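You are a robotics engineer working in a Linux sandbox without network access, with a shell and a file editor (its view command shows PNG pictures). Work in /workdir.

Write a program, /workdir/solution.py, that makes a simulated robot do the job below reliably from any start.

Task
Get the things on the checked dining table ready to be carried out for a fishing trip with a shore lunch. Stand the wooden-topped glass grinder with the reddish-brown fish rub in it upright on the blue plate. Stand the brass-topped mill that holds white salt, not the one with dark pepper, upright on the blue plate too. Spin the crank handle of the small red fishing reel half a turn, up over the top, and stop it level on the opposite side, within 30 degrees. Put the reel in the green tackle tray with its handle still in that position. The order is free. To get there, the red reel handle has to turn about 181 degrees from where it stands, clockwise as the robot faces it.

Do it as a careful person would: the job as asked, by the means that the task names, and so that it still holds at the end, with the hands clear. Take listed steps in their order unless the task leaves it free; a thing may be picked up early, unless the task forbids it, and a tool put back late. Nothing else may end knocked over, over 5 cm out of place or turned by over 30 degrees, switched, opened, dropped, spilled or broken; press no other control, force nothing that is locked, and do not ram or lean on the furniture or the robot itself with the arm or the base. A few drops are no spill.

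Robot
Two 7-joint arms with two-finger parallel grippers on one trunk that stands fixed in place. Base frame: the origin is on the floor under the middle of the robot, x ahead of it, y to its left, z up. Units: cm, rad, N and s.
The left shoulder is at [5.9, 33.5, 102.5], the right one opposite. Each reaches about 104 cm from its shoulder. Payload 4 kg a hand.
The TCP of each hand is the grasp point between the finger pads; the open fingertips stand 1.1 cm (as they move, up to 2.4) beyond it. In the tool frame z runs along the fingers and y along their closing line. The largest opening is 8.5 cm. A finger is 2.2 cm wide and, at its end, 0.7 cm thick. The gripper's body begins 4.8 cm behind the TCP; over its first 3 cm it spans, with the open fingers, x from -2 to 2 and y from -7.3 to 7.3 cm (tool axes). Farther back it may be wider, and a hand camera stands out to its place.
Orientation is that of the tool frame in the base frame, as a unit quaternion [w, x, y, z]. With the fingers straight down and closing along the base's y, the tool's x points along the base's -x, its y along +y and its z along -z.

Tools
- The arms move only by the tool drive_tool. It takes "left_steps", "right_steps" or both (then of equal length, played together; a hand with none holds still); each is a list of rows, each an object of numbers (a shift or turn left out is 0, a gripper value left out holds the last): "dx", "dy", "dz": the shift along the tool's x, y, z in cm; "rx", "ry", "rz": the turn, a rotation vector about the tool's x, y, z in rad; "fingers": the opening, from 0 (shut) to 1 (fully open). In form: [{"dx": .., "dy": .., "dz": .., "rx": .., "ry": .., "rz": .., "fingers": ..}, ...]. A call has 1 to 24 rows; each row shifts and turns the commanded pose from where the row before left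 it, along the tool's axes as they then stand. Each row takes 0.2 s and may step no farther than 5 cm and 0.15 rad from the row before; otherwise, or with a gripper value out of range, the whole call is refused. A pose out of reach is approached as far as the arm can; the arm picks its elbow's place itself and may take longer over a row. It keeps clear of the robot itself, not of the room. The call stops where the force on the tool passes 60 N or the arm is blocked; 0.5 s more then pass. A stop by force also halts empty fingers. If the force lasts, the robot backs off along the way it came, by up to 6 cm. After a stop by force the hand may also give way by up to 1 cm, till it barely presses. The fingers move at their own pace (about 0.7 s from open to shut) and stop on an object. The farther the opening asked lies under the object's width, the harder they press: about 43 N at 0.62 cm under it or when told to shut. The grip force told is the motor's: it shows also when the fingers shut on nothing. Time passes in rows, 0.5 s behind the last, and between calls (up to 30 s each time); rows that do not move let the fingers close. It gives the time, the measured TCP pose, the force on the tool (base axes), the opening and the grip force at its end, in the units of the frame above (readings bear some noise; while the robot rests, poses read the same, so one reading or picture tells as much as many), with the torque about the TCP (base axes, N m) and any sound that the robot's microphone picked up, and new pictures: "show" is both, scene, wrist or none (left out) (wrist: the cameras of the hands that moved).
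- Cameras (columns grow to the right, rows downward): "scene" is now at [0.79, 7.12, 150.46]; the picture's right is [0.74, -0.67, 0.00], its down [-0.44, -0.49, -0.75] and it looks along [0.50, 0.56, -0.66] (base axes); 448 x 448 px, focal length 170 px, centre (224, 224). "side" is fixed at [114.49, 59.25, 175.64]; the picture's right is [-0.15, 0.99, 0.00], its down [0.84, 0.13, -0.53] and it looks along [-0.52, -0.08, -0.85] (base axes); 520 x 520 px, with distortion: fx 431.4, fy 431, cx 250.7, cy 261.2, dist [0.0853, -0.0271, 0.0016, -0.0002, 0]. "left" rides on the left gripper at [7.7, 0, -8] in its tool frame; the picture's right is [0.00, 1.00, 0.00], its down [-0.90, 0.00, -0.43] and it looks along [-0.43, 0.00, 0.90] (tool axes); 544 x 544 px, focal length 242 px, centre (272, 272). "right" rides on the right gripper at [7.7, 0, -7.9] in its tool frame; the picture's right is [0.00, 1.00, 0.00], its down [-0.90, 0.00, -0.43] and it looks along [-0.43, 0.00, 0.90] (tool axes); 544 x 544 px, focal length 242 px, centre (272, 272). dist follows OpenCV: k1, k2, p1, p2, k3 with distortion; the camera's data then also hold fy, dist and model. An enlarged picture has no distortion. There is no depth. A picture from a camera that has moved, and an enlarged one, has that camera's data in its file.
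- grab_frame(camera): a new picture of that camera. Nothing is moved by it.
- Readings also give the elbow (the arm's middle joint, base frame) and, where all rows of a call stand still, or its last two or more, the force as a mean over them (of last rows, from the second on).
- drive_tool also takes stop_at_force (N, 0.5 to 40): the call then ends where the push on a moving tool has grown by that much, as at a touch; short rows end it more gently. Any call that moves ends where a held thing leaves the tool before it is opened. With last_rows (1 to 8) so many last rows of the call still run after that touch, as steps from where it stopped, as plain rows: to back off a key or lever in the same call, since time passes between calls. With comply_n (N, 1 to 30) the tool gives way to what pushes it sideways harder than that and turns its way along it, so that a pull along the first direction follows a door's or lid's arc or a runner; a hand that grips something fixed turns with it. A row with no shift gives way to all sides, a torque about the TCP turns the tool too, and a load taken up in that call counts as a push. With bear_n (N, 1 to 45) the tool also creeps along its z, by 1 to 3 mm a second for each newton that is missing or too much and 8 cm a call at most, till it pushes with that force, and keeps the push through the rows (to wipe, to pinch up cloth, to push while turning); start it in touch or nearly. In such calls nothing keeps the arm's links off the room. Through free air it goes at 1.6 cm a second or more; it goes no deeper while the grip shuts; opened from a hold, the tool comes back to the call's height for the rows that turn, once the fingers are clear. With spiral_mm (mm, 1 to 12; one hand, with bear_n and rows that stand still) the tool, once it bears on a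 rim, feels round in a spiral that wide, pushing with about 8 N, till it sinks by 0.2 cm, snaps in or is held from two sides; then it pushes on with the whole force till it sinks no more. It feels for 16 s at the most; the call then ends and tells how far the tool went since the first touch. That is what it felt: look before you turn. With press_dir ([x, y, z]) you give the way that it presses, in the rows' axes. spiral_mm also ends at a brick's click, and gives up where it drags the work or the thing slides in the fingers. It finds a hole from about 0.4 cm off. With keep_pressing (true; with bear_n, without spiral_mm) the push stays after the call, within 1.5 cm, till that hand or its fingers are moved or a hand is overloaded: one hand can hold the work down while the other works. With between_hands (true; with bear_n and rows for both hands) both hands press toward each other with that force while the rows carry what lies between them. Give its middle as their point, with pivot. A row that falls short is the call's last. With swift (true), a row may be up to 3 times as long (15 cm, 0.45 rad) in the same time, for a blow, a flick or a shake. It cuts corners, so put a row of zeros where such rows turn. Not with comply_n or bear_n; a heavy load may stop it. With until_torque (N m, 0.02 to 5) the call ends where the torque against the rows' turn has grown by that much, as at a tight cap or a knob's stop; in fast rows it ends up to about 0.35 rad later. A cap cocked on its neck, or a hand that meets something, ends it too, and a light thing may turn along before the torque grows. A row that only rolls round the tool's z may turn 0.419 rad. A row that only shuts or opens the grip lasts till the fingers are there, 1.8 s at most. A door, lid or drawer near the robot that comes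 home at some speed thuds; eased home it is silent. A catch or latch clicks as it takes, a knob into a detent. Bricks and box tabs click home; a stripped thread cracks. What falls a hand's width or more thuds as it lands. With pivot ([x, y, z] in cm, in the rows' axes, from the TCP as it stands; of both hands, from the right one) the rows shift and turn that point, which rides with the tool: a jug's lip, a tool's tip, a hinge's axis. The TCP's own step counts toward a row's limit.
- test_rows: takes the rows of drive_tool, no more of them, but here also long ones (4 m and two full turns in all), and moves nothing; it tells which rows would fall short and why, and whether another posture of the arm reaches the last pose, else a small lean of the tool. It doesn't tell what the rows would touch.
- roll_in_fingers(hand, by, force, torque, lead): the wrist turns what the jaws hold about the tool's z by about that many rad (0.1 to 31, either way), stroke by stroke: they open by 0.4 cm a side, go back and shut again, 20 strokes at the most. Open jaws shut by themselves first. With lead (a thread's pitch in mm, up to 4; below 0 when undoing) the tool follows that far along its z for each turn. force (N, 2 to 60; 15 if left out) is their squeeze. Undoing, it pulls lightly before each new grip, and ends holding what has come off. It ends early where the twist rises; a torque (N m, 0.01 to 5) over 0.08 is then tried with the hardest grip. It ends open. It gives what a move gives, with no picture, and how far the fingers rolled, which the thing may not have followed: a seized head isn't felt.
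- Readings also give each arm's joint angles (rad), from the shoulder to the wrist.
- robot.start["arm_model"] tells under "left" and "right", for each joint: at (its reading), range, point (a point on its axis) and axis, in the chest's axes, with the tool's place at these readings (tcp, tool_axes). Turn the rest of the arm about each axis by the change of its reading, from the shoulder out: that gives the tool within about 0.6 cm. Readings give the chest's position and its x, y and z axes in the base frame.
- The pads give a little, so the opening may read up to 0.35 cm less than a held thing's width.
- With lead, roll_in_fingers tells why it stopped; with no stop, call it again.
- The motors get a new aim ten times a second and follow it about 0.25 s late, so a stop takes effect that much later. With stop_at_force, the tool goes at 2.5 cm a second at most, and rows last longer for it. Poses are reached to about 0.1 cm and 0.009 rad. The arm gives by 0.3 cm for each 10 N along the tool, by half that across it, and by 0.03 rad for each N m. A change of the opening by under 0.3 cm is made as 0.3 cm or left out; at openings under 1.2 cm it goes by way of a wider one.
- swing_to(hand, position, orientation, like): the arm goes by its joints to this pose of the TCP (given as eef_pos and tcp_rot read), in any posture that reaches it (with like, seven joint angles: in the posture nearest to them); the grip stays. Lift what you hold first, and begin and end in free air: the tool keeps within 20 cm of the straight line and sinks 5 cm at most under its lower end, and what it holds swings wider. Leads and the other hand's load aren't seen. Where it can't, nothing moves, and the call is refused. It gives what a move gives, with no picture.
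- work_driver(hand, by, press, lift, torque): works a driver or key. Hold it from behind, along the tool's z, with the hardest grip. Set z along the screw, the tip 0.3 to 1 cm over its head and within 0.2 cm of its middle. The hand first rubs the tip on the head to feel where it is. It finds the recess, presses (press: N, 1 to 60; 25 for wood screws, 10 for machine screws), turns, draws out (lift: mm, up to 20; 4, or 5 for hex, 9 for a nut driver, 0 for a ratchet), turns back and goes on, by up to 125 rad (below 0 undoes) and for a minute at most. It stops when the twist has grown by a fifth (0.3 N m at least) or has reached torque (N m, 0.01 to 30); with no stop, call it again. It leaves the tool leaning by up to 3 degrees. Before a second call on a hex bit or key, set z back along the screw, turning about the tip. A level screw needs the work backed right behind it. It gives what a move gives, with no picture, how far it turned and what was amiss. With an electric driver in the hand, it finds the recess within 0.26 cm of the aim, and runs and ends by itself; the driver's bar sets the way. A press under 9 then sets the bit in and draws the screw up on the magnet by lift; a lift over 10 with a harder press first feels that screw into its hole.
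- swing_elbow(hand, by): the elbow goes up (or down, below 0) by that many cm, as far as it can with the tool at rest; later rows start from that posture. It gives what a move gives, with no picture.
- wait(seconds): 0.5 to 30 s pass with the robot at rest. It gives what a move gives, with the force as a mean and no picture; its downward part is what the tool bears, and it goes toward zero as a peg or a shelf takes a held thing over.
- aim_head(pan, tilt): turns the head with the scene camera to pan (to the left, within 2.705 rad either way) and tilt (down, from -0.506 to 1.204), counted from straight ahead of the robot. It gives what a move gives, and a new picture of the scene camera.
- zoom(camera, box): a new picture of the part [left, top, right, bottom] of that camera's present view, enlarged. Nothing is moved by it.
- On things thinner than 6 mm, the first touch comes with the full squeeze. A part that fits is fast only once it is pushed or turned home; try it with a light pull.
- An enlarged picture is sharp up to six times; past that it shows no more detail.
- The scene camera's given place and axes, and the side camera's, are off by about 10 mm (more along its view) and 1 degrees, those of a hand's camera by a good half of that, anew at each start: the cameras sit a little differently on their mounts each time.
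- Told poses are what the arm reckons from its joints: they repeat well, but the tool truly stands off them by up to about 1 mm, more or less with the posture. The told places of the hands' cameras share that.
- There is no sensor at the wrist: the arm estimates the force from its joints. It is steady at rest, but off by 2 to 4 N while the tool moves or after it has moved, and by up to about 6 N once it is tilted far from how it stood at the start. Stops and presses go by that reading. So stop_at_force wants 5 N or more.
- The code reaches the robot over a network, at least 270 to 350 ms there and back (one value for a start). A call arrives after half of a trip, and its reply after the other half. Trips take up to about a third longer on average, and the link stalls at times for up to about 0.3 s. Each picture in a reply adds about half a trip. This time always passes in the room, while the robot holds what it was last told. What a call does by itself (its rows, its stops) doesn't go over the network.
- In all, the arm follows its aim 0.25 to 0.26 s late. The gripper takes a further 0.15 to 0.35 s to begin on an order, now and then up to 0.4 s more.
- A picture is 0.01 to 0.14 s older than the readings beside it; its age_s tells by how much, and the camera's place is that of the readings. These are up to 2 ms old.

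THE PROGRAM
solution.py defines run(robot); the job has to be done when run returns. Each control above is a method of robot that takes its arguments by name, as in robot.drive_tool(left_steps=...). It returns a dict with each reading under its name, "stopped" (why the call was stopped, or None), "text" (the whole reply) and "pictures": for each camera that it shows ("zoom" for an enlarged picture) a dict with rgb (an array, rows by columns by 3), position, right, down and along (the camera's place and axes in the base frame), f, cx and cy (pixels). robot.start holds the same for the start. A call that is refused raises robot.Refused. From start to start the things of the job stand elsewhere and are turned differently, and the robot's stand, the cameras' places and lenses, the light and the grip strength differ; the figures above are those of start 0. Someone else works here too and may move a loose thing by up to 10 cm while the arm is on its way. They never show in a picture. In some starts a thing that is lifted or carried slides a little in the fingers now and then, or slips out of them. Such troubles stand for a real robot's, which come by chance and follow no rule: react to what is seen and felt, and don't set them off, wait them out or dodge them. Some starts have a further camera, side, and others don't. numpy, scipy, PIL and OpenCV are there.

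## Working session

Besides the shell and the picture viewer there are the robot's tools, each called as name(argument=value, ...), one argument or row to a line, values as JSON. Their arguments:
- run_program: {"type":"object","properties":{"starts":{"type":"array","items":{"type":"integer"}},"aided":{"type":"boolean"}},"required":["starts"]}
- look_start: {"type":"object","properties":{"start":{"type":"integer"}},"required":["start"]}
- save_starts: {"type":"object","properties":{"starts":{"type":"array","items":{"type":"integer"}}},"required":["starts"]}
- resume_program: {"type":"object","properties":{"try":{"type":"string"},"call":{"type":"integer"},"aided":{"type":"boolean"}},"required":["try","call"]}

Start 0 reads:
time: 0.0
left_eef_pos: [48.02, 57.86, 100.34]
left_tcp_rot: [0.0, 0.001, 1.0, -0.001]
left_force: [0.0, 0.0, 0.0]
left_moment: [0.0, 0.0, 0.0]
left_finger_gap: 8.51
left_grip_force: 0.2
left_joint angles: [-0.241, 0.48, 0.473, 1.41, -0.22, 1.306, -2.414]
left_elbow: [24.9, 38.3, 139.7]
right_eef_pos: [37.16, 5.98, 98.32]
right_tcp_rot: [0.0, 0.0, 1.0, 0.001]
right_force: [0.0, 0.0, 0.0]
right_moment: [0.0, 0.0, 0.0]
right_finger_gap: 8.51
right_grip_force: 0.1
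right_joint angles: [0.888, 0.499, -0.009, 1.401, 0.003, 1.239, 2.244]
right_elbow: [19.09, -17.69, 139.41]
chest position: [0.03, 0.0, 102.48]
chest axes: [[1.0, 0.0, 0.0], [0.0, 1.0, 0.0], [0.0, 0.0, 1.0]]
head pan, tilt: [0.84, 0.717]
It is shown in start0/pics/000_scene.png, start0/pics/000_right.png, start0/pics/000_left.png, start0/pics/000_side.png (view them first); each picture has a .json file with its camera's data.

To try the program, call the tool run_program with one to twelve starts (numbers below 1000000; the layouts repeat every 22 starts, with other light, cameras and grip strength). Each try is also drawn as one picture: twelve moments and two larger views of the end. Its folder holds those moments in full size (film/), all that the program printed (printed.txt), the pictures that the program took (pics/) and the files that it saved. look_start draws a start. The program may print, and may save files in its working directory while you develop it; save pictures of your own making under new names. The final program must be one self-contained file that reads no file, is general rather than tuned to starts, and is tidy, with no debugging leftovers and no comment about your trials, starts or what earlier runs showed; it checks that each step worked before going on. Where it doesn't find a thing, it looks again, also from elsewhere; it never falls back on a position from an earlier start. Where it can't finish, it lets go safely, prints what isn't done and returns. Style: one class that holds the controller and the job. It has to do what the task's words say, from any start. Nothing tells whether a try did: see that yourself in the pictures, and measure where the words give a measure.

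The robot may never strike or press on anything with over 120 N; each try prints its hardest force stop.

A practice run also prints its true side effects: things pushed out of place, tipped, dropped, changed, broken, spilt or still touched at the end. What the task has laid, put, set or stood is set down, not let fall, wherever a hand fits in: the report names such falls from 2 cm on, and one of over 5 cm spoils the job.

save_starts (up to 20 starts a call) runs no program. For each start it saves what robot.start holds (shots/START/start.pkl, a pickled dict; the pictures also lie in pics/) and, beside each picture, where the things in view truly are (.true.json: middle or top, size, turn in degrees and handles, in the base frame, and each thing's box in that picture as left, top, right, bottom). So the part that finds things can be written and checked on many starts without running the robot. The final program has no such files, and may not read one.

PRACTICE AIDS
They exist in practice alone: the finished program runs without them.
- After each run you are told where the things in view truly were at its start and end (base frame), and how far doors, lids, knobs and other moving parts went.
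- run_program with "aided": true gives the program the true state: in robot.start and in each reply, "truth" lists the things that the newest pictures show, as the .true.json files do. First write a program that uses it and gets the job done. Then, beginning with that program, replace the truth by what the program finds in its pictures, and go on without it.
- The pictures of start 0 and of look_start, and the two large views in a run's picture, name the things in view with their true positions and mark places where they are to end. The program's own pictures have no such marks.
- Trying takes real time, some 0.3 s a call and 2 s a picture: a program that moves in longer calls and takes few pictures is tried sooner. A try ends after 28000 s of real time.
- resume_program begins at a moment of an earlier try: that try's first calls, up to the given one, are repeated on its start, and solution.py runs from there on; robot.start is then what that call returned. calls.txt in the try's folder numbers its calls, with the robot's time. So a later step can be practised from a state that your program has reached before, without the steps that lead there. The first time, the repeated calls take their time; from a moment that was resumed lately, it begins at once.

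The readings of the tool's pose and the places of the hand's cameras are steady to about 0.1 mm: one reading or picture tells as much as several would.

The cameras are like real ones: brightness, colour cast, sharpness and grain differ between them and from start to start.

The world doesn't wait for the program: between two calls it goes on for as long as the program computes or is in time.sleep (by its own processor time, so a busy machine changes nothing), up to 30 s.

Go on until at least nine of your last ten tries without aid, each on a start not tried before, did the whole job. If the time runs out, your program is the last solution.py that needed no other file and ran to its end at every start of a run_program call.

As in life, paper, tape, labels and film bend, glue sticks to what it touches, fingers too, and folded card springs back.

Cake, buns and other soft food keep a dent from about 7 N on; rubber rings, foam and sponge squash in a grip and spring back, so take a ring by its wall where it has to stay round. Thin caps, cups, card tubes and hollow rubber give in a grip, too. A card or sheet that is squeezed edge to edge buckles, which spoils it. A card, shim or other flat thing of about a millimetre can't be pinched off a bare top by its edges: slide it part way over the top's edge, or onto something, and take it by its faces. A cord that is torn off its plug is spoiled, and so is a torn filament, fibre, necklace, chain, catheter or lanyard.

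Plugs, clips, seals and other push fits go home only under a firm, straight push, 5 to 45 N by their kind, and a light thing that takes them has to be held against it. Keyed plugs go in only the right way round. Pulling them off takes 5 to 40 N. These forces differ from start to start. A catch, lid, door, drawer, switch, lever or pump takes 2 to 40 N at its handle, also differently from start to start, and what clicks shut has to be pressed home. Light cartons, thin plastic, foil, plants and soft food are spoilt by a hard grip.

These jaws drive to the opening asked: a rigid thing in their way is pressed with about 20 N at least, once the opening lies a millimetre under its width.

```bash
cd /workdir; ls -laR . | head -60; cat start0/pics/*.json; nproc; python3 -c "import cv2, scipy, numpy, sys; print(cv2.__version__, scipy.__version__, numpy.__version__, sys.version)"; pip list 2>/dev/null
```

```text
.:
total 16
drwxr-xr-x  4 agent agent 4096 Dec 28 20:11 .
drwxr-xr-x 22 root  root  4096 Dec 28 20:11 ..
drwxr-xr-x  2 agent agent 4096 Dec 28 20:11 pics
drwxr-xr-x  3 agent agent 4096 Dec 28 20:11 start0

./pics:
total 8
drwxr-xr-x 2 agent agent 4096 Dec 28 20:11 .
drwxr-xr-x 4 agent agent 4096 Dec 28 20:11 ..

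./start0:
total 12
drwxr-xr-x 3 agent agent 4096 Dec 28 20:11 .
drwxr-xr-x 4 agent agent 4096 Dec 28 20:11 ..
drwxr-xr-x 2 agent agent 4096 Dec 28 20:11 pics

./start0/pics:
total 1644
drwxr-xr-x 2 agent agent   4096 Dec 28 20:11 .
drwxr-xr-x 3 agent agent   4096 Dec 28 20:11 ..
-rw-r--r-- 1 agent agent    195 Jan  1  1970 000_left.json
-rw-r--r-- 1 agent agent 432218 Jan  1  1970 000_left.png
-rw-r--r-- 1 agent agent    193 Jan  1  1970 000_right.json
-rw-r--r-- 1 agent agent 393664 Jan  1  1970 000_right.png
-rw-r--r-- 1 agent agent    193 Jan  1  1970 000_scene.json
-rw-r--r-- 1 agent agent 355934 Jan  1  1970 000_scene.png
-rw-r--r-- 1 agent agent    275 Jan  1  1970 000_side.json
-rw-r--r-- 1 agent agent 469311 Jan  1  1970 000_side.png
{"position": [40.37, 57.83, 108.39], "right": [0.0021, 1.0, -0.0006], "down": [0.9025, -0.0016, 0.4307], "along": [0.4307, -0.0014, -0.9025], "f": 241.5, "cx": 272.0, "cy": 272.0, "age_s": 0.026}{"position": [29.45, 6.07, 106.21], "right": [-0.0005, 1.0, 0.0025], "down": [0.9022, -0.0006, 0.4315], "along": [0.4315, 0.0025, -0.9022], "f": 241.5, "cx": 272.0, "cy": 272.0, "age_s": 0.041}{"position": [0.79, 7.12, 150.46], "right": [0.7443, -0.6679, 0.0], "down": [-0.4389, -0.4891, -0.7538], "along": [0.5034, 0.561, -0.6571], "f": 170.5, "cx": 224.0, "cy": 224.0, "age_s": 0.034}{"position": [114.49, 59.25, 175.64], "right": [-0.1472, 0.9891, 0.0], "down": [0.8405, 0.1251, -0.5271], "along": [-0.5214, -0.0776, -0.8498], "f": 431.4, "cx": 250.7, "cy": 261.2, "fy": 431.0, "dist": [0.0853, -0.0271, 0.0016, -0.0002, 0], "model": "radial", "age_s": 0.04}2
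4.12.0 1.16.1 2.3.5 3.13.15 (main, Aug  5 2026, 12:25:43) [GCC 15.3.0]
```

View /workdir/start0/pics/000_scene.png

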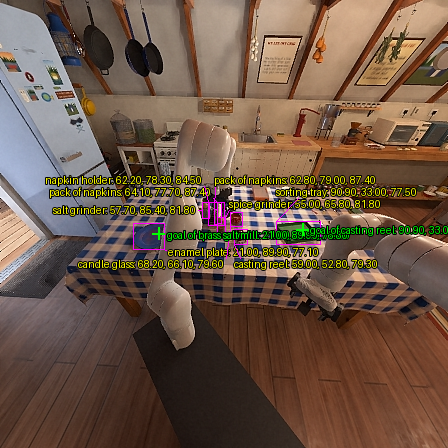

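View /workdir/start0/pics/000_right.png

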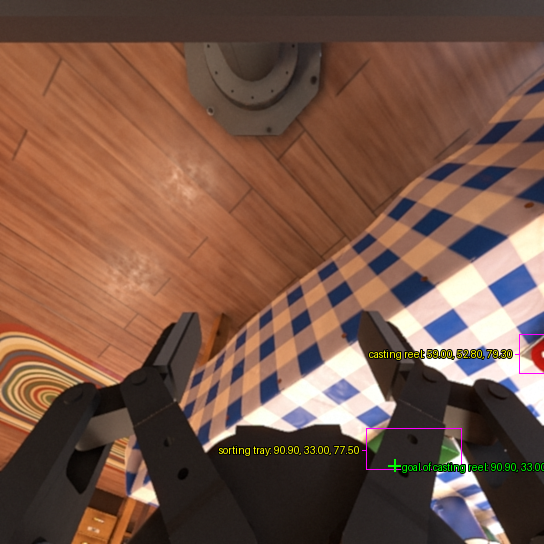

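View /workdir/start0/pics/000_left.png

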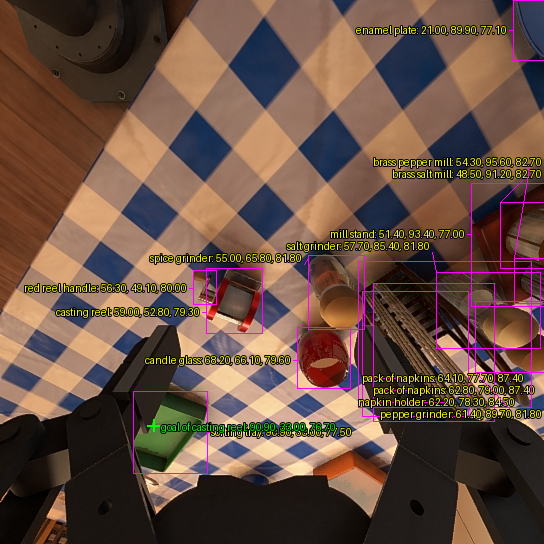

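View /workdir/start0/pics/000_side.png

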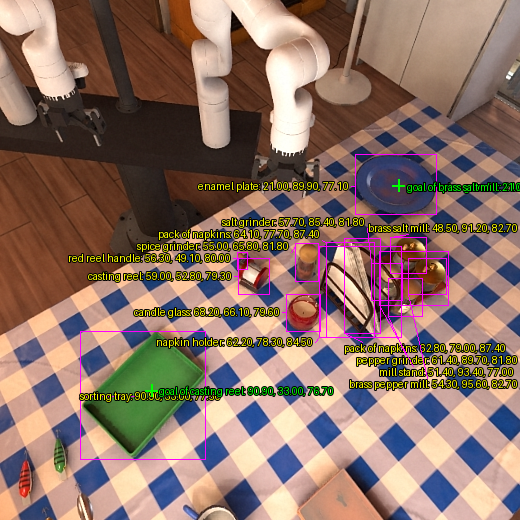

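save_starts(
  starts=[0,1,2,3,4,5,6,7,8,9,10,11,12,13,14,15,16,17,18,19],
)

```text
shots/0: start.pkl, pics/000_scene.true.json, pics/000_right.true.json, pics/000_left.true.json, pics/000_side.true.json
shots/1: start.pkl, pics/000_scene.true.json, pics/000_right.true.json, pics/000_left.true.json, pics/000_side.true.json
shots/2: start.pkl, pics/000_scene.true.json, pics/000_right.true.json, pics/000_left.true.json, pics/000_side.true.json
shots/3: start.pkl, pics/000_scene.true.json, pics/000_right.true.json, pics/000_left.true.json, pics/000_side.true.json
shots/4: start.pkl, pics/000_scene.true.json, pics/000_right.true.json, pics/000_left.true.json, pics/000_side.true.json
shots/5: start.pkl, pics/000_scene.true.json, pics/000_right.true.json, pics/000_left.true.json, pics/000_side.true.json
shots/6: start.pkl, pics/000_scene.true.json, pics/000_right.true.json, pics/000_left.true.json, pics/000_side.true.json
shots/7: start.pkl, pics/000_scene.true.json, pics/000_right.true.json, pics/000_left.true.json, pics/000_side.true.json
shots/8: start.pkl, pics/000_scene.true.json, pics/000_right.true.json, pics/000_left.true.json, pics/000_side.true.json
shots/9: start.pkl, pics/000_scene.true.json, pics/000_right.true.json, pics/000_left.true.json, pics/000_side.true.json
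shots/10: start.pkl, pics/000_scene.true.json, pics/000_right.true.json, pics/000_left.true.json, pics/000_side.true.json
shots/11: start.pkl, pics/000_scene.true.json, pics/000_right.true.json, pics/000_left.true.json, pics/000_side.true.json
shots/12: start.pkl, pics/000_scene.true.json, pics/000_right.true.json, pics/000_left.true.json, pics/000_side.true.json
shots/13: start.pkl, pics/000_scene.true.json, pics/000_right.true.json, pics/000_left.true.json, pics/000_side.true.json
shots/14: start.pkl, pics/000_scene.true.json, pics/000_right.true.json, pics/000_left.true.json, pics/000_side.true.json
shots/15: start.pkl, pics/000_scene.true.json, pics/000_right.true.json, pics/000_left.true.json, pics/000_side.true.json
shots/16: start.pkl, pics/000_scene.true.json, pics/000_right.true.json, pics/000_left.true.json, pics/000_side.true.json
shots/17: start.pkl, pics/000_scene.true.json, pics/000_right.true.json, pics/000_left.true.json, pics/000_side.true.json
shots/18: start.pkl, pics/000_scene.true.json, pics/000_right.true.json, pics/000_left.true.json, pics/000_side.true.json
shots/19: start.pkl, pics/000_scene.true.json, pics/000_right.true.json, pics/000_left.true.json, pics/000_side.true.json
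```

save_starts(
  starts=[20,21,22,23,24,25,26,27,28,29,30,31,32,33,34,35,36,37,38,39],
)

```text
shots/20: start.pkl, pics/000_scene.true.json, pics/000_right.true.json, pics/000_left.true.json, pics/000_side.true.json
shots/21: start.pkl, pics/000_scene.true.json, pics/000_right.true.json, pics/000_left.true.json, pics/000_side.true.json
shots/22: start.pkl, pics/000_scene.true.json, pics/000_right.true.json, pics/000_left.true.json, pics/000_side.true.json
shots/23: start.pkl, pics/000_scene.true.json, pics/000_right.true.json, pics/000_left.true.json, pics/000_side.true.json
shots/24: start.pkl, pics/000_scene.true.json, pics/000_right.true.json, pics/000_left.true.json, pics/000_side.true.json
shots/25: start.pkl, pics/000_scene.true.json, pics/000_right.true.json, pics/000_left.true.json, pics/000_side.true.json
shots/26: start.pkl, pics/000_scene.true.json, pics/000_right.true.json, pics/000_left.true.json, pics/000_side.true.json
shots/27: start.pkl, pics/000_scene.true.json, pics/000_right.true.json, pics/000_left.true.json, pics/000_side.true.json
shots/28: start.pkl, pics/000_scene.true.json, pics/000_right.true.json, pics/000_left.true.json, pics/000_side.true.json
shots/29: start.pkl, pics/000_scene.true.json, pics/000_right.true.json, pics/000_left.true.json, pics/000_side.true.json
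shots/30: start.pkl, pics/000_scene.true.json, pics/000_right.true.json, pics/000_left.true.json, pics/000_side.true.json
shots/31: start.pkl, pics/000_scene.true.json, pics/000_right.true.json, pics/000_left.true.json, pics/000_side.true.json
shots/32: start.pkl, pics/000_scene.true.json, pics/000_right.true.json, pics/000_left.true.json, pics/000_side.true.json
shots/33: start.pkl, pics/000_scene.true.json, pics/000_right.true.json, pics/000_left.true.json, pics/000_side.true.json
shots/34: start.pkl, pics/000_scene.true.json, pics/000_right.true.json, pics/000_left.true.json, pics/000_side.true.json
shots/35: start.pkl, pics/000_scene.true.json, pics/000_right.true.json, pics/000_left.true.json, pics/000_side.true.json
shots/36: start.pkl, pics/000_scene.true.json, pics/000_right.true.json, pics/000_left.true.json, pics/000_side.true.json
shots/37: start.pkl, pics/000_scene.true.json, pics/000_right.true.json, pics/000_left.true.json, pics/000_side.true.json
shots/38: start.pkl, pics/000_scene.true.json, pics/000_right.true.json, pics/000_left.true.json, pics/000_side.true.json
shots/39: start.pkl, pics/000_scene.true.json, pics/000_right.true.json, pics/000_left.true.json, pics/000_side.true.json
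```

```bash
cd /workdir; ls shots/0 shots/0/pics; cat shots/0/pics/000_side.true.json; echo; python3 -c "
import pickle, numpy as np
d=pickle.load(open('shots/0/start.pkl','rb'))
for k,v in d.items():
    if k=='pictures':
        for c,p in v.items(): print(c,{a:(b if a!='rgb' else b.shape) for a,b in p.items()})
    else: print(k,repr(v))
"
```

```text
shots/0:
pics
start.pkl

shots/0/pics:
000_left.json
000_left.png
000_left.true.json
000_right.json
000_right.png
000_right.true.json
000_scene.json
000_scene.png
000_scene.true.json
000_side.json
000_side.png
000_side.true.json
{"time_s": 0.0, "things": [{"name": "spice grinder", "centre": [55.0, 65.8, 81.8], "size": [4.8, 4.8, 11.7], "yaw": 151.0, "tilt": 0, "foot_top_z": [76.0, 87.7], "box": [295, 243, 318, 281]}, {"name": "enamel plate", "centre": [21.0, 89.9, 77.1], "size": [23.0, 23.0, 2.2], "yaw": -137.0, "tilt": 0, "foot_top_z": [76.0, 78.2], "box": [355, 154, 436, 214]}, {"name": "brass salt mill", "centre": [48.5, 91.2, 82.7], "size": [7.0, 7.0, 9.5], "yaw": 37.0, "tilt": 0, "foot_top_z": [78.0, 87.5], "box": [390, 237, 426, 273]}, {"name": "red reel handle", "centre": [56.3, 49.1, 80.0], "handles": [[54.2, 48.4, 79.9]], "moves": "turns", "axis": [0.44, 0.9, 0.0], "pivot": [57.7, 50.2, 80.0], "now": 88.9, "shut_open": [0.0, 360.0], "box": [237, 252, 247, 269]}, {"name": "casting reel", "centre": [59.0, 52.8, 79.3], "size": [6.6, 5.6, 6.7], "yaw": -26.0, "tilt": 0, "foot_top_z": [76.0, 82.7], "box": [238, 258, 269, 294]}, {"name": "sorting tray", "centre": [90.9, 33.0, 77.5], "size": [22.0, 16.0, 3.0], "yaw": -31.0, "tilt": 0, "foot_top_z": [76.0, 79.0], "box": [80, 331, 205, 459]}, {"name": "pack of napkins", "centre": [64.1, 77.7, 87.4], "size": [18.0, 1.3, 18.8], "yaw": 42.0, "tilt": 0, "foot_top_z": [78.0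, 96.8], "box": [326, 242, 374, 337]}, {"name": "pack of napkins", "centre": [62.8, 79.0, 87.4], "size": [18.0, 1.3, 18.8], "yaw": 42.0, "tilt": 0, "foot_top_z": [78.0, 96.8], "box": [344, 238, 380, 333]}, {"name": "candle glass", "centre": [68.2, 66.1, 79.6], "size": [7.9, 7.9, 7.2], "yaw": 45.0, "tilt": 0, "foot_top_z": [76.0, 83.2], "box": [286, 294, 320, 331]}, {"name": "napkin holder", "centre": [62.2, 78.3, 84.5], "size": [15.9, 8.8, 16.9], "yaw": 42.0, "tilt": 0, "foot_top_z": [76.0, 92.9], "box": [319, 246, 401, 337]}, {"name": "salt grinder", "centre": [57.7, 85.4, 81.8], "size": [4.8, 4.8, 11.7], "yaw": 65.0, "tilt": 0, "foot_top_z": [76.0, 87.7], "box": [371, 263, 402, 300]}, {"name": "pepper grinder", "centre": [61.4, 89.7, 81.8], "size": [4.8, 4.8, 11.7], "yaw": 65.0, "tilt": 0, "foot_top_z": [76.0, 87.7], "box": [388, 278, 422, 316]}, {"name": "mill stand", "centre": [51.4, 93.4, 77.0], "size": [15.0, 10.0, 2.0], "yaw": 37.0, "tilt": 0, "foot_top_z": [76.0, 78.0], "box": [379, 251, 448, 305]}, {"name": "brass pepper mill", "centre": [54.3, 95.6, 82.7], "size": [7.0, 7.0, 9.5], "yaw": 37.0, "tilt": 0, "foot_top_z": [78.0, 87.5], "box": [408, 258, 446, 294]}]}
stopped None
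text 'time: 0.0\nleft_eef_pos: [48.02, 57.86, 100.34]\nleft_tcp_rot: [0.0, 0.001, 1.0, -0.001]\nleft_force: [0.0, 0.0, 0.0]\nleft_moment: [0.0, 0.0, 0.0]\nleft_finger_gap: 8.51\nleft_grip_force: 0.2\nleft_joint angles: [-0.241, 0.48, 0.473, 1.41, -0.22, 1.306, -2.414]\nleft_elbow: [24.9, 38.3, 139.7]\nright_eef_pos: [37.16, 5.98, 98.32]\nright_tcp_rot: [0.0, 0.0, 1.0, 0.001]\nright_force: [0.0, 0.0, 0.0]\nright_moment: [0.0, 0.0, 0.0]\nright_finger_gap: 8.51\nright_grip_force: 0.1\nright_joint angles: [0.888, 0.499, -0.009, 1.401, 0.003, 1.239, 2.244]\nright_elbow: [19.09, -17.69, 139.41]\nchest position: [0.03, 0.0, 102.48]\nchest axes: [[1.0, 0.0, 0.0], [0.0, 1.0, 0.0], [0.0, 0.0, 1.0]]\nhead pan, tilt: [0.84, 0.717]'
time 0.0
left_eef_pos [48.02, 57.86, 100.34]
left_tcp_rot [0.0, 0.001, 1.0, -0.001]
left_force [0.0, 0.0, 0.0]
left_moment [0.0, 0.0, 0.0]
left_finger_gap 8.51
left_grip_force 0.2
left_joint angles [-0.241, 0.48, 0.473, 1.41, -0.22, 1.306, -2.414]
left_elbow [24.9, 38.3, 139.7]
right_eef_pos [37.16, 5.98, 98.32]
right_tcp_rot [0.0, 0.0, 1.0, 0.001]
right_force [0.0, 0.0, 0.0]
right_moment [0.0, 0.0, 0.0]
right_finger_gap 8.51
right_grip_force 0.1
right_joint angles [0.888, 0.499, -0.009, 1.401, 0.003, 1.239, 2.244]
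right_elbow [19.09, -17.69, 139.41]
chest position [0.03, 0.0, 102.48]
chest axes [[1.0, 0.0, 0.0], [0.0, 1.0, 0.0], [0.0, 0.0, 1.0]]
head pan, tilt [0.84, 0.717]
scene {'position': array([  0.79,   7.12, 150.46]), 'right': array([ 0.7443, -0.6679,  0.    ]), 'down': array([-0.4389, -0.4891, -0.7538]), 'along': array([ 0.5034,  0.561 , -0.6571]), 'f': 170.5, 'cx': 224.0, 'cy': 224.0, 'age_s': 0.034, 'rgb': (448, 448, 3)}
right {'position': array([ 29.45,   6.07, 106.21]), 'right': array([-5.0e-04,  1.0e+00,  2.5e-03]), 'down': array([ 9.022e-01, -6.000e-04,  4.315e-01]), 'along': array([ 0.4315,  0.0025, -0.9022]), 'f': 241.5, 'cx': 272.0, 'cy': 272.0, 'age_s': 0.041, 'rgb': (544, 544, 3)}
left {'position': array([ 40.37,  57.83, 108.39]), 'right': array([ 2.1e-03,  1.0e+00, -6.0e-04]), 'down': array([ 0.9025, -0.0016,  0.4307]), 'along': array([ 0.4307, -0.0014, -0.9025]), 'f': 241.5, 'cx': 272.0, 'cy': 272.0, 'age_s': 0.026, 'rgb': (544, 544, 3)}
side {'position': array([114.49,  59.25, 175.64]), 'right': array([-0.1472,  0.9891,  0.    ]), 'down': array([ 0.8405,  0.1251, -0.5271]), 'along': array([-0.5214, -0.0776, -0.8498]), 'f': 431.4, 'cx': 250.7, 'cy': 261.2, 'fy': 431.0, 'dist': array([ 0.0853, -0.0271,  0.0016, -0.0002,  0.    ]), 'model': 'radial', 'age_s': 0.04, 'rgb': (520, 520, 3)}
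arm_model {'left': {'at': [-0.24086, 0.47909, 0.47298, 1.40935, -0.22044, 1.3062, -2.41396], 'range': [[-3.05433, 3.05433], [-2.19911, 2.19911], [-3.05433, 3.05433], [0.03491, 2.53073], [-3.05433, 3.05433], [-2.04204, 2.04204], [-3.05433, 3.05433]], 'point': [[6.0, 33.0, -12.84], [5.87, 33.52, 0.0], [15.14, 36.45, 18.67], [24.94, 38.28, 37.2], [40.37, 51.14, 31.6], [48.03, 57.9, 28.82], [48.04, 57.87, 12.07]], 'axis': [[0.0, 0.0, -1.0], [-0.2386, 0.9711, 0.0], [0.4477, 0.11, 0.8874], [-0.6049, 0.7681, 0.21], [0.7219, 0.6403, -0.2625], [-0.6638, 0.7479, -0.001], [0.0, -0.0014, -1.0]], 'slides': [False, False, False, False, False, False, False], 'tcp': [48.04, 57.85, -2.13], 'tool_axes': [[-1.0, 0.0018, 0.0], [0.0018, 1.0, -0.0014], [0.0, -0.0014, -1.0]]}, 'right': {'at': [0.88767, 0.49829, -0.00925, 1.40185, 0.00401, 1.23953, 2.24484], 'range': [[-3.05433, 3.05433], [-2.19911, 2.19911], [-3.05433, 3.05433], [0.03491, 2.53073], [-3.05433, 3.05433], [-2.04204, 2.04204], [-3.05433, 3.05433]], 'point': [[6.0, -33.0, -12.84], [6.42, -33.34, 0.0], [13.26, -25.94, 18.48], [19.11, -17.74, 36.96], [30.91, -1.93, 30.22], [37.15, 5.92, 26.8], [37.15, 5.96, 10.05]], 'axis': [[0.0, 0.0, 1.0], [-0.7757, 0.6312, 0.0], [-0.3017, -0.3707, -0.8784], [-0.7807, 0.6248, 0.0044], [-0.5902, -0.7397, 0.3234], [-0.7816, 0.6238, 0.0005], [-0.0008, -0.0018, 1.0]], 'slides': [False, False, False, False, False, False, False], 'tcp': [37.16, 5.98, -4.15], 'tool_axes': [[-1.0, -0.0005, -0.0008], [-0.0005, 1.0, 0.0018], [0.0008, 0.0018, -1.0]]}}
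```

```bash
cd /workdir; cat > survey.py <<'E'
import json,pickle,glob,sys
for s in range(40):
    T={}
    for f in glob.glob(f'shots/{s}/pics/*.true.json'):
        for t in json.load(open(f))['things']:
            T[t['name']]=t
    d=pickle.load(open(f'shots/{s}/start.pkl','rb'))
    print('==',s,list(d['pictures']),d['head pan, tilt'],d['left_eef_pos'],d['right_eef_pos'],d['chest position'])
    if s<23:
      for n,t in sorted(T.items()):
        print('   ',n,t['centre'],t.get('size'),t.get('yaw'),t.get('foot_top_z'),*([t.get(k) for k in('handles','axis','pivot','now')] if 'axis' in t else []))
E
python3 survey.py
```

```text
== 0 ['scene', 'right', 'left', 'side'] [0.84, 0.717] [48.02, 57.86, 100.34] [37.16, 5.98, 98.32] [0.03, 0.0, 102.48]
    brass pepper mill [54.3, 95.6, 82.7] [7.0, 7.0, 9.5] 37.0 [78.0, 87.5]
    brass salt mill [48.5, 91.2, 82.7] [7.0, 7.0, 9.5] 37.0 [78.0, 87.5]
    candle glass [68.2, 66.1, 79.6] [7.9, 7.9, 7.2] 45.0 [76.0, 83.2]
    casting reel [59.0, 52.8, 79.3] [6.6, 5.6, 6.7] -26.0 [76.0, 82.7]
    enamel plate [21.0, 89.9, 77.1] [23.0, 23.0, 2.2] -137.0 [76.0, 78.2]
    mill stand [51.4, 93.4, 77.0] [15.0, 10.0, 2.0] 37.0 [76.0, 78.0]
    napkin holder [62.2, 78.3, 84.5] [15.9, 8.8, 16.9] 42.0 [76.0, 92.9]
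    pack of napkins [62.8, 79.0, 87.4] [18.0, 1.3, 18.8] 42.0 [78.0, 96.8]
    pepper grinder [61.4, 89.7, 81.8] [4.8, 4.8, 11.7] 65.0 [76.0, 87.7]
    red reel handle [56.3, 49.1, 80.0] None None None [[54.2, 48.4, 79.9]] [0.44, 0.9, 0.0] [57.7, 50.2, 80.0] 88.9
    salt grinder [57.7, 85.4, 81.8] [4.8, 4.8, 11.7] 65.0 [76.0, 87.7]
    sorting tray [90.9, 33.0, 77.5] [22.0, 16.0, 3.0] -31.0 [76.0, 79.0]
    spice grinder [55.0, 65.8, 81.8] [4.8, 4.8, 11.7] 151.0 [76.0, 87.7]
== 1 ['scene', 'right', 'left', 'side'] [0.169, 0.888] [51.41, 17.54, 100.9] [42.41, -17.76, 111.03] [0.02, -0.01, 102.5]
    brass salt mill [95.0, 26.3, 82.7] [7.0, 7.0, 9.5] -8.0 [78.0, 87.5]
    casting reel [92.1, -16.0, 79.3] [6.6, 5.6, 6.7] -11.0 [76.0, 82.7]
    enamel plate [66.7, 39.9, 77.1] [23.0, 23.0, 2.2] -143.0 [76.0, 78.2]
    red reel handle [90.4, -20.2, 80.0] None None None [[88.6, -21.4, 79.9]] [0.19, 0.98, 0.0] [91.6, -18.8, 80.0] 88.9
    sorting tray [72.6, -29.7, 77.5] [22.0, 16.0, 3.0] 5.0 [76.0, 79.0]
    spice grinder [81.4, 4.4, 81.8] [4.8, 4.8, 11.7] 12.0 [76.0, 87.7]
== 2 ['scene', 'right', 'left', 'side'] [0.11, 0.737] [49.58, 38.45, 100.57] [52.22, -14.95, 103.04] [0.0, 0.0, 102.49]
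    brass salt mill [98.8, 34.3, 82.7] [7.0, 7.0, 9.5] -8.0 [78.0, 87.5]
    casting reel [70.0, 0.9, 79.3] [6.6, 5.6, 6.7] 128.0 [76.0, 82.7]
    enamel plate [81.1, 44.6, 77.1] [23.0, 23.0, 2.2] 179.0 [76.0, 78.2]
    red reel handle [74.0, 3.0, 80.0] None None None [[76.2, 2.7, 79.9]] [-0.78, -0.62, 0.0] [72.2, 2.7, 80.0] 88.9
    sorting tray [73.5, -30.7, 77.5] [22.0, 16.0, 3.0] -78.0 [76.0, 79.0]
    spice grinder [74.1, 14.5, 81.8] [4.8, 4.8, 11.7] -21.0 [76.0, 87.7]
== 3 ['scene', 'right', 'left', 'side'] [-0.042, 0.82] [42.61, 17.27, 110.62] [41.62, -19.55, 107.59] [0.01, 0.02, 102.49]
    brass salt mill [98.8, 13.5, 82.7] [7.0, 7.0, 9.5] -8.0 [78.0, 87.5]
    casting reel [66.8, -16.8, 79.3] [6.6, 5.6, 6.7] -21.0 [76.0, 82.7]
    enamel plate [66.0, 12.4, 77.1] [23.0, 23.0, 2.2] -77.0 [76.0, 78.2]
    red reel handle [64.4, -20.6, 80.0] None None None [[62.4, -21.5, 79.9]] [0.36, 0.93, 0.0] [65.8, -19.5, 80.0] 88.9
    sorting tray [96.1, -42.2, 77.5] [22.0, 16.0, 3.0] 121.0 [76.0, 79.0]
    spice grinder [100.4, 24.3, 81.8] [4.8, 4.8, 11.7] 98.0 [76.0, 87.7]
== 4 ['scene', 'right', 'left', 'side'] [1.044, 0.742] [6.6, 67.98, 105.88] [37.03, 6.79, 106.26] [-0.0, -0.0, 102.48]
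    brass salt mill [45.7, 101.2, 82.7] [7.0, 7.0, 9.5] 37.0 [78.0, 87.5]
    casting reel [52.2, 60.2, 79.3] [6.6, 5.6, 6.7] 143.0 [76.0, 82.7]
    enamel plate [31.8, 83.3, 77.1] [23.0, 23.0, 2.2] 130.0 [76.0, 78.2]
    red reel handle [55.5, 63.3, 80.0] None None None [[57.7, 63.6, 79.9]] [-0.6, -0.8, 0.0] [53.9, 62.5, 80.0] 88.9
    sorting tray [82.2, 63.0, 77.5] [22.0, 16.0, 3.0] -77.0 [76.0, 79.0]
    spice grinder [25.8, 106.4, 81.8] [4.8, 4.8, 11.7] -66.0 [76.0, 87.7]
== 5 ['scene', 'right', 'left', 'side'] [0.154, 0.752] [49.19, 23.13, 105.31] [42.92, -16.69, 109.83] [0.02, -0.0, 102.48]
    brass salt mill [98.8, 26.4, 82.7] [7.0, 7.0, 9.5] -8.0 [78.0, 87.5]
    casting reel [83.0, -11.3, 79.3] [6.6, 5.6, 6.7] -5.0 [76.0, 82.7]
    enamel plate [66.5, 41.4, 77.1] [23.0, 23.0, 2.2] -66.0 [76.0, 78.2]
    red reel handle [81.8, -15.6, 80.0] None None None [[80.1, -17.0, 79.9]] [0.09, 1.0, 0.0] [82.8, -14.1, 80.0] 88.9
    sorting tray [73.2, -28.4, 77.5] [22.0, 16.0, 3.0] -6.0 [76.0, 79.0]
    spice grinder [84.9, 8.2, 81.8] [4.8, 4.8, 11.7] -38.0 [76.0, 87.7]
== 6 ['scene', 'right', 'left', 'side'] [0.089, 0.791] [52.3, 27.71, 101.91] [44.1, -13.06, 106.2] [0.02, 0.01, 102.49]
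    brass salt mill [98.8, 26.8, 82.7] [7.0, 7.0, 9.5] -8.0 [78.0, 87.5]
    casting reel [67.8, 2.1, 79.3] [6.6, 5.6, 6.7] 42.0 [76.0, 82.7]
    enamel plate [73.1, 40.6, 77.1] [23.0, 23.0, 2.2] 140.0 [76.0, 78.2]
    red reel handle [70.1, -1.8, 80.0] None None None [[70.0, -3.9, 79.9]] [-0.67, 0.74, 0.0] [69.7, 0.0, 80.0] 88.9
    sorting tray [89.5, -37.0, 77.5] [22.0, 16.0, 3.0] -107.0 [76.0, 79.0]
    spice grinder [79.5, 11.0, 81.8] [4.8, 4.8, 11.7] -128.0 [76.0, 87.7]
== 7 ['scene', 'right', 'left', 'side'] [-0.187, 0.963] [44.89, 9.99, 106.21] [42.36, -34.16, 107.48] [0.01, -0.01, 102.48]
    brass salt mill [98.8, 9.3, 82.7] [7.0, 7.0, 9.5] -8.0 [78.0, 87.5]
    casting reel [68.5, -33.8, 79.3] [6.6, 5.6, 6.7] -103.0 [76.0, 82.7]
    enamel plate [66.0, 26.2, 77.1] [23.0, 23.0, 2.2] 20.0 [76.0, 78.2]
    red reel handle [64.4, -32.0, 80.0] None None None [[63.2, -30.2, 79.9]] [0.98, -0.22, 0.0] [65.7, -33.2, 80.0] 88.9
    sorting tray [67.3, -59.1, 77.5] [22.0, 16.0, 3.0] 94.0 [76.0, 79.0]
    spice grinder [78.5, 4.2, 81.8] [4.8, 4.8, 11.7] 165.0 [76.0, 87.7]
== 8 ['scene', 'right', 'left', 'side'] [0.007, 0.717] [45.99, 28.88, 106.22] [52.08, -15.56, 102.81] [0.0, 0.01, 102.47]
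    brass salt mill [98.8, 18.4, 82.7] [7.0, 7.0, 9.5] -8.0 [78.0, 87.5]
    casting reel [63.1, -9.0, 79.3] [6.6, 5.6, 6.7] -105.0 [76.0, 82.7]
    enamel plate [75.8, 39.1, 77.1] [23.0, 23.0, 2.2] -69.0 [76.0, 78.2]
    red reel handle [59.0, -7.1, 80.0] None None None [[57.9, -5.2, 79.9]] [0.97, -0.25, 0.0] [60.3, -8.3, 80.0] 88.9
    sorting tray [73.5, -33.0, 77.5] [22.0, 16.0, 3.0] -47.0 [76.0, 79.0]
    spice grinder [73.5, 15.1, 81.8] [4.8, 4.8, 11.7] -55.0 [76.0, 87.7]
== 9 ['scene', 'right', 'left', 'side'] [0.152, 0.75] [51.89, 30.25, 102.91] [42.4, -17.8, 106.54] [0.02, -0.0, 102.48]
    brass salt mill [91.8, 31.3, 82.7] [7.0, 7.0, 9.5] -8.0 [78.0, 87.5]
    casting reel [85.4, -16.6, 79.3] [6.6, 5.6, 6.7] 132.0 [76.0, 82.7]
    enamel plate [69.5, 49.9, 77.1] [23.0, 23.0, 2.2] -164.0 [76.0, 78.2]
    red reel handle [89.3, -14.3, 80.0] None None None [[91.4, -14.4, 79.9]] [-0.74, -0.67, 0.0] [87.5, -14.7, 80.0] 88.9
    sorting tray [84.5, -35.6, 77.5] [22.0, 16.0, 3.0] -20.0 [76.0, 79.0]
    spice grinder [71.9, 14.3, 81.8] [4.8, 4.8, 11.7] 2.0 [76.0, 87.7]
== 10 ['scene', 'right', 'left', 'side'] [0.105, 0.962] [43.02, 16.16, 105.59] [42.18, -18.34, 108.22] [0.01, -0.01, 102.48]
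    brass salt mill [98.8, 27.2, 82.7] [7.0, 7.0, 9.5] -8.0 [78.0, 87.5]
    casting reel [57.4, -27.1, 79.4] [6.6, 5.6, 6.7] 90.0 [76.0, 82.8]
    enamel plate [68.8, 33.9, 77.1] [23.0, 23.0, 2.2] -41.0 [76.0, 78.2]
    red reel handle [61.9, -28.0, 80.0] None None None [[63.4, -29.5, 79.9]] [-1.0, 0.0, 0.01] [60.3, -27.1, 80.0] 90.0
    sorting tray [93.8, -30.1, 77.5] [22.0, 16.0, 3.0] 76.0 [76.0, 79.0]
    spice grinder [81.5, 2.3, 81.8] [4.8, 4.8, 11.7] 168.0 [76.0, 87.7]
== 11 ['scene', 'right', 'left', 'side'] [0.127, 0.675] [41.18, 20.45, 108.58] [43.49, -15.0, 111.14] [-0.0, -0.0, 102.48]
    brass salt mill [98.8, 35.8, 82.7] [7.0, 7.0, 9.5] -8.0 [78.0, 87.5]
    casting reel [85.4, -14.5, 79.3] [6.6, 5.6, 6.7] -65.0 [76.0, 82.7]
    enamel plate [77.2, 47.2, 77.1] [23.0, 23.0, 2.2] -63.0 [76.0, 78.2]
    red reel handle [81.0, -15.6, 80.0] None None None [[79.0, -14.8, 79.9]] [0.91, 0.42, 0.0] [82.8, -15.7, 80.0] 88.9
    sorting tray [94.8, -44.0, 77.5] [22.0, 16.0, 3.0] 22.0 [76.0, 79.0]
    spice grinder [86.7, 12.2, 81.8] [4.8, 4.8, 11.7] 76.0 [76.0, 87.7]
== 12 ['scene', 'right', 'left', 'side'] [0.192, 0.86] [45.5, 29.68, 105.0] [44.13, -12.96, 106.49] [-0.0, 0.02, 102.48]
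    brass salt mill [98.8, 36.9, 82.7] [7.0, 7.0, 9.5] -8.0 [78.0, 87.5]
    casting reel [59.8, -12.8, 79.3] [6.6, 5.6, 6.7] 79.0 [76.0, 82.7]
    enamel plate [75.4, 50.5, 77.1] [23.0, 23.0, 2.2] 95.0 [76.0, 78.2]
    red reel handle [64.0, -14.5, 80.0] None None None [[65.2, -16.3, 79.9]] [-0.98, 0.19, 0.0] [62.6, -13.3, 80.0] 88.9
    sorting tray [94.6, -22.4, 77.5] [22.0, 16.0, 3.0] 137.0 [76.0, 79.0]
    spice grinder [76.5, 13.7, 81.8] [4.8, 4.8, 11.7] -80.0 [76.0, 87.7]
== 13 ['scene', 'right', 'left', 'side'] [0.082, 0.81] [43.25, 15.59, 106.29] [42.37, -17.98, 109.87] [-0.01, -0.01, 102.49]
    brass salt mill [98.8, 32.0, 82.7] [7.0, 7.0, 9.5] -8.0 [78.0, 87.5]
    casting reel [91.7, -16.0, 79.3] [6.6, 5.6, 6.7] 15.0 [76.0, 82.7]
    enamel plate [66.0, 36.2, 77.1] [23.0, 23.0, 2.2] -53.0 [76.0, 78.2]
    red reel handle [92.0, -20.5, 80.0] None None None [[90.9, -22.4, 79.9]] [-0.25, 0.97, 0.0] [92.4, -18.8, 80.0] 88.9
    sorting tray [69.3, -23.8, 77.5] [22.0, 16.0, 3.0] -64.0 [76.0, 79.0]
    spice grinder [79.4, 15.4, 81.8] [4.8, 4.8, 11.7] 99.0 [76.0, 87.7]
== 14 ['scene', 'right', 'left', 'side'] [-0.093, 0.901] [49.57, 22.3, 102.07] [49.18, -23.08, 100.84] [0.01, 0.02, 102.49]
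    brass salt mill [98.8, 16.3, 82.7] [7.0, 7.0, 9.5] -8.0 [78.0, 87.5]
    casting reel [85.5, -13.9, 79.3] [6.6, 5.6, 6.7] 77.0 [76.0, 82.7]
    enamel plate [63.9, 6.9, 77.1] [23.0, 23.0, 2.2] -178.0 [76.0, 78.2]
    red reel handle [89.6, -15.7, 80.0] None None None [[90.8, -17.5, 79.9]] [-0.98, 0.22, 0.0] [88.3, -14.5, 80.0] 88.9
    sorting tray [72.0, -31.8, 77.5] [22.0, 16.0, 3.0] 98.0 [76.0, 79.0]
    spice grinder [83.1, 12.2, 81.8] [4.8, 4.8, 11.7] -86.0 [76.0, 87.7]
== 15 ['scene', 'right', 'left', 'side'] [-0.126, 0.805] [44.46, 11.85, 104.18] [49.04, -23.43, 101.72] [0.0, -0.01, 102.47]
    brass salt mill [98.8, 14.1, 82.7] [7.0, 7.0, 9.5] -8.0 [78.0, 87.5]
    casting reel [81.5, -18.7, 79.3] [6.6, 5.6, 6.7] 117.0 [76.0, 82.7]
    enamel plate [71.2, 29.8, 77.1] [23.0, 23.0, 2.2] -89.0 [76.0, 78.2]
    red reel handle [85.8, -17.5, 80.0] None None None [[87.9, -18.2, 79.9]] [-0.89, -0.45, 0.0] [84.0, -17.4, 80.0] 88.9
    sorting tray [65.4, -45.5, 77.5] [22.0, 16.0, 3.0] 87.0 [76.0, 79.0]
    spice grinder [77.9, 8.0, 81.8] [4.8, 4.8, 11.7] -2.0 [76.0, 87.7]
== 16 ['scene', 'right', 'left', 'side'] [0.035, 0.885] [42.99, 16.13, 106.93] [44.04, -12.89, 104.96] [-0.02, -0.0, 102.49]
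    brass salt mill [98.8, 13.2, 82.7] [7.0, 7.0, 9.5] -8.0 [78.0, 87.5]
    casting reel [64.1, -6.3, 79.3] [6.6, 5.6, 6.7] 134.0 [76.0, 82.7]
    enamel plate [65.3, 22.2, 77.1] [23.0, 23.0, 2.2] -4.0 [76.0, 78.2]
    red reel handle [67.9, -3.8, 80.0] None None None [[70.0, -3.9, 79.9]] [-0.72, -0.7, 0.0] [66.1, -4.3, 80.0] 88.9
    sorting tray [91.1, -50.6, 77.5] [22.0, 16.0, 3.0] -174.0 [76.0, 79.0]
    spice grinder [90.9, 24.8, 81.8] [4.8, 4.8, 11.7] 163.0 [76.0, 87.7]
== 17 ['scene', 'right', 'left', 'side'] [0.035, 0.887] [42.81, 16.68, 110.14] [49.48, -22.49, 104.42] [-0.02, -0.01, 102.47]
    brass salt mill [98.8, 29.6, 82.7] [7.0, 7.0, 9.5] -8.0 [78.0, 87.5]
    casting reel [71.6, -16.8, 79.3] [6.6, 5.6, 6.7] -37.0 [76.0, 82.7]
    enamel plate [69.9, 31.9, 77.1] [23.0, 23.0, 2.2] 110.0 [76.0, 78.2]
    red reel handle [68.2, -19.8, 80.0] None None None [[66.1, -20.1, 79.9]] [0.61, 0.79, 0.0] [69.9, -19.1, 80.0] 88.9
    sorting tray [90.4, -34.9, 77.5] [22.0, 16.0, 3.0] 52.0 [76.0, 79.0]
    spice grinder [80.8, 7.0, 81.8] [4.8, 4.8, 11.7] 68.0 [76.0, 87.7]
== 18 ['scene', 'right', 'left', 'side'] [0.115, 0.634] [51.44, 35.85, 104.75] [44.13, -12.88, 105.26] [-0.01, -0.0, 102.49]
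    brass salt mill [98.8, 33.0, 82.7] [7.0, 7.0, 9.5] -8.0 [78.0, 87.5]
    casting reel [60.1, -2.0, 79.3] [6.6, 5.6, 6.7] 92.0 [76.0, 82.7]
    enamel plate [66.9, 52.8, 77.1] [23.0, 23.0, 2.2] -171.0 [76.0, 78.2]
    red reel handle [64.6, -2.7, 80.0] None None None [[66.1, -4.1, 79.9]] [-1.0, -0.04, 0.0] [62.9, -1.9, 80.0] 88.9
    sorting tray [88.0, -41.9, 77.5] [22.0, 16.0, 3.0] 120.0 [76.0, 79.0]
    spice grinder [77.0, 29.3, 81.8] [4.8, 4.8, 11.7] 39.0 [76.0, 87.7]
== 19 ['scene', 'right', 'left', 'side'] [-0.098, 0.59] [42.51, 17.5, 109.27] [47.05, -27.13, 101.57] [0.01, -0.01, 102.46]
    brass salt mill [98.8, 21.9, 82.7] [7.0, 7.0, 9.5] -8.0 [78.0, 87.5]
    casting reel [61.8, -26.5, 79.3] [6.6, 5.6, 6.7] 176.0 [76.0, 82.7]
    enamel plate [72.1, 32.3, 77.1] [23.0, 23.0, 2.2] 115.0 [76.0, 78.2]
    red reel handle [62.9, -22.1, 80.0] None None None [[64.6, -20.7, 79.9]] [-0.06, -1.0, 0.0] [62.0, -23.7, 80.0] 88.9
    sorting tray [65.9, -51.6, 77.5] [22.0, 16.0, 3.0] 121.0 [76.0, 79.0]
    spice grinder [80.4, -3.9, 81.8] [4.8, 4.8, 11.7] -92.0 [76.0, 87.7]
== 20 ['scene', 'right', 'left', 'side'] [-0.25, 0.672] [43.96, 61.27, 105.24] [39.32, -23.88, 111.08] [-0.02, -0.01, 102.49]
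    brass salt mill [98.8, 13.3, 82.7] [7.0, 7.0, 9.5] -8.0 [78.0, 87.5]
    casting reel [77.6, -19.7, 79.3] [6.6, 5.6, 6.7] 88.0 [76.0, 82.7]
    enamel plate [70.2, 3.7, 77.1] [23.0, 23.0, 2.2] 169.0 [76.0, 78.2]
    red reel handle [82.0, -20.7, 80.0] None None None [[83.5, -22.3, 79.9]] [-1.0, 0.04, 0.0] [80.4, -19.8, 80.0] 88.9
    sorting tray [64.2, -52.6, 77.5] [22.0, 16.0, 3.0] 123.0 [76.0, 79.1]
    spice grinder [90.5, 25.6, 81.8] [4.8, 4.8, 11.7] 55.0 [76.0, 87.7]
== 21 ['scene', 'right', 'left', 'side'] [-0.033, 0.881] [49.38, 22.68, 105.63] [50.43, -20.31, 105.17] [-0.01, 0.01, 102.46]
    brass salt mill [98.8, 26.1, 82.7] [7.0, 7.0, 9.5] -8.0 [78.0, 87.5]
    casting reel [64.4, -18.0, 79.3] [6.6, 5.6, 6.7] 170.0 [76.0, 82.7]
    enamel plate [78.5, 33.1, 77.1] [23.0, 23.0, 2.2] 16.0 [76.0, 78.2]
    red reel handle [66.0, -13.8, 80.0] None None None [[67.8, -12.6, 79.9]] [-0.18, -0.98, 0.0] [64.9, -15.2, 80.0] 88.9
    sorting tray [77.0, -30.9, 77.5] [22.0, 16.0, 3.0] 0.0 [76.0, 79.0]
    spice grinder [77.1, 5.0, 81.8] [4.8, 4.8, 11.7] -120.0 [76.0, 87.7]
== 22 ['scene', 'right', 'left', 'side'] [0.846, 0.703] [39.22, 48.06, 111.27] [37.22, 5.52, 98.28] [-0.01, -0.0, 102.48]
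    brass salt mill [48.5, 91.2, 82.7] [7.0, 7.0, 9.5] 37.0 [78.0, 87.5]
    casting reel [59.0, 52.8, 79.3] [6.6, 5.6, 6.7] -26.0 [76.0, 82.7]
    enamel plate [21.0, 89.9, 77.1] [23.0, 23.0, 2.2] -137.0 [76.0, 78.2]
    pack of napkins [62.8, 79.0, 87.4] [18.0, 1.3, 18.8] 42.0 [78.0, 96.8]
    red reel handle [56.3, 49.1, 80.0] None None None [[54.2, 48.4, 79.9]] [0.44, 0.9, 0.0] [57.7, 50.2, 80.0] 88.9
    sorting tray [90.9, 33.0, 77.5] [22.0, 16.0, 3.0] -31.0 [76.0, 79.0]
    spice grinder [55.0, 65.8, 81.8] [4.8, 4.8, 11.7] 151.0 [76.0, 87.7]
== 23 ['scene', 'right', 'left', 'side'] [0.15, 0.667] [47.79, 26.04, 106.28] [42.72, -17.03, 108.1] [-0.01, 0.01, 102.48]
== 24 ['scene', 'right', 'left', 'side'] [0.014, 0.712] [46.28, 28.48, 103.31] [44.98, -9.59, 105.68] [0.0, 0.0, 102.49]
== 25 ['scene', 'right', 'left', 'side'] [-0.159, 0.801] [43.52, 14.86, 105.83] [49.86, -21.67, 102.97] [-0.01, 0.01, 102.49]
== 26 ['scene', 'right', 'left', 'side'] [1.002, 0.71] [6.94, 67.94, 107.13] [37.23, 6.05, 102.52] [0.0, -0.01, 102.51]
== 27 ['scene', 'right', 'left', 'side'] [0.105, 0.742] [48.14, 25.17, 105.12] [43.57, -14.68, 109.58] [0.0, -0.0, 102.49]
== 28 ['scene', 'right', 'left', 'side'] [0.079, 0.595] [45.25, 30.0, 107.29] [52.82, -12.58, 101.96] [0.01, 0.01, 102.48]
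== 29 ['scene', 'right', 'left', 'side'] [-0.18, 0.874] [44.91, 10.27, 105.68] [44.54, -31.17, 111.0] [-0.0, 0.01, 102.49]
== 30 ['scene', 'right', 'left', 'side'] [-0.005, 0.71] [48.09, 25.29, 105.31] [50.69, -19.5, 104.99] [-0.0, -0.0, 102.48]
== 31 ['scene', 'right', 'left', 'side'] [0.138, 0.794] [49.93, 30.61, 106.02] [44.43, -11.86, 104.41] [0.0, -0.0, 102.48]
== 32 ['scene', 'right', 'left', 'side'] [0.124, 0.796] [43.66, 14.52, 109.49] [42.58, -17.37, 110.31] [0.01, -0.02, 102.49]
== 33 ['scene', 'right', 'left', 'side'] [0.166, 0.581] [42.56, 17.39, 111.01] [43.46, -15.07, 106.75] [0.0, -0.02, 102.48]
== 34 ['scene', 'right', 'left', 'side'] [0.141, 0.887] [41.97, 18.76, 107.5] [44.89, -9.88, 111.13] [0.01, 0.01, 102.48]
== 35 ['scene', 'right', 'left', 'side'] [0.136, 0.749] [48.04, 25.29, 102.16] [51.76, -16.51, 100.41] [-0.01, 0.01, 102.48]
== 36 ['scene', 'right', 'left', 'side'] [-0.237, 0.976] [49.33, 22.77, 102.19] [47.19, -26.89, 101.8] [-0.01, -0.01, 102.47]
== 37 ['scene', 'right', 'left', 'side'] [-0.154, 0.948] [50.61, 19.86, 101.9] [50.16, -20.91, 103.81] [-0.01, -0.01, 102.48]
== 38 ['scene', 'right', 'left', 'side'] [0.014, 0.843] [48.6, 24.23, 104.42] [42.19, -18.34, 109.62] [-0.01, -0.0, 102.5]
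== 39 ['scene', 'right', 'left', 'side'] [0.042, 0.74] [49.12, 23.18, 105.74] [48.29, -24.98, 106.78] [-0.01, -0.0, 102.48]
```

```bash
cd /workdir; mkdir -p v; cat > montage.py <<'E'
import sys, cv2, numpy as np
def montage(ims, cols, size=None, labels=None):
    if size: ims=[cv2.resize(i,size,interpolation=cv2.INTER_AREA if i.shape[1]>size[0] else cv2.INTER_CUBIC) for i in ims]
    h=max(i.shape[0] for i in ims); w=max(i.shape[1] for i in ims)
    rows=(len(ims)+cols-1)//cols
    out=np.zeros((rows*h,cols*w,3),np.uint8)
    for k,i in enumerate(ims):
        r,c=divmod(k,cols); out[r*h:r*h+i.shape[0],c*w:c*w+i.shape[1]]=i
        if labels: cv2.putText(out,str(labels[k]),(c*w+4,r*h+16),0,0.5,(0,255,255),1,cv2.LINE_AA)
    return out
if __name__=='__main__':
    o,cols,sz=sys.argv[1],int(sys.argv[2]),int(sys.argv[3])
    fs=sys.argv[4:]
    ims=[cv2.imread(f) for f in fs]
    cv2.imwrite(o,montage(ims,cols,(sz,sz) if sz else None,['/'.join(f.split('/')[-3:]).replace('/pics/',' ') for f in fs]))
E
python3 montage.py v/a.png 3 0 shots/{1,2,3,4,5,6}/pics/000_side.png
python3 montage.py v/b.png 3 0 shots/{0,1,2,3,4,7}/pics/000_scene.png
```

```text
(no output)
```

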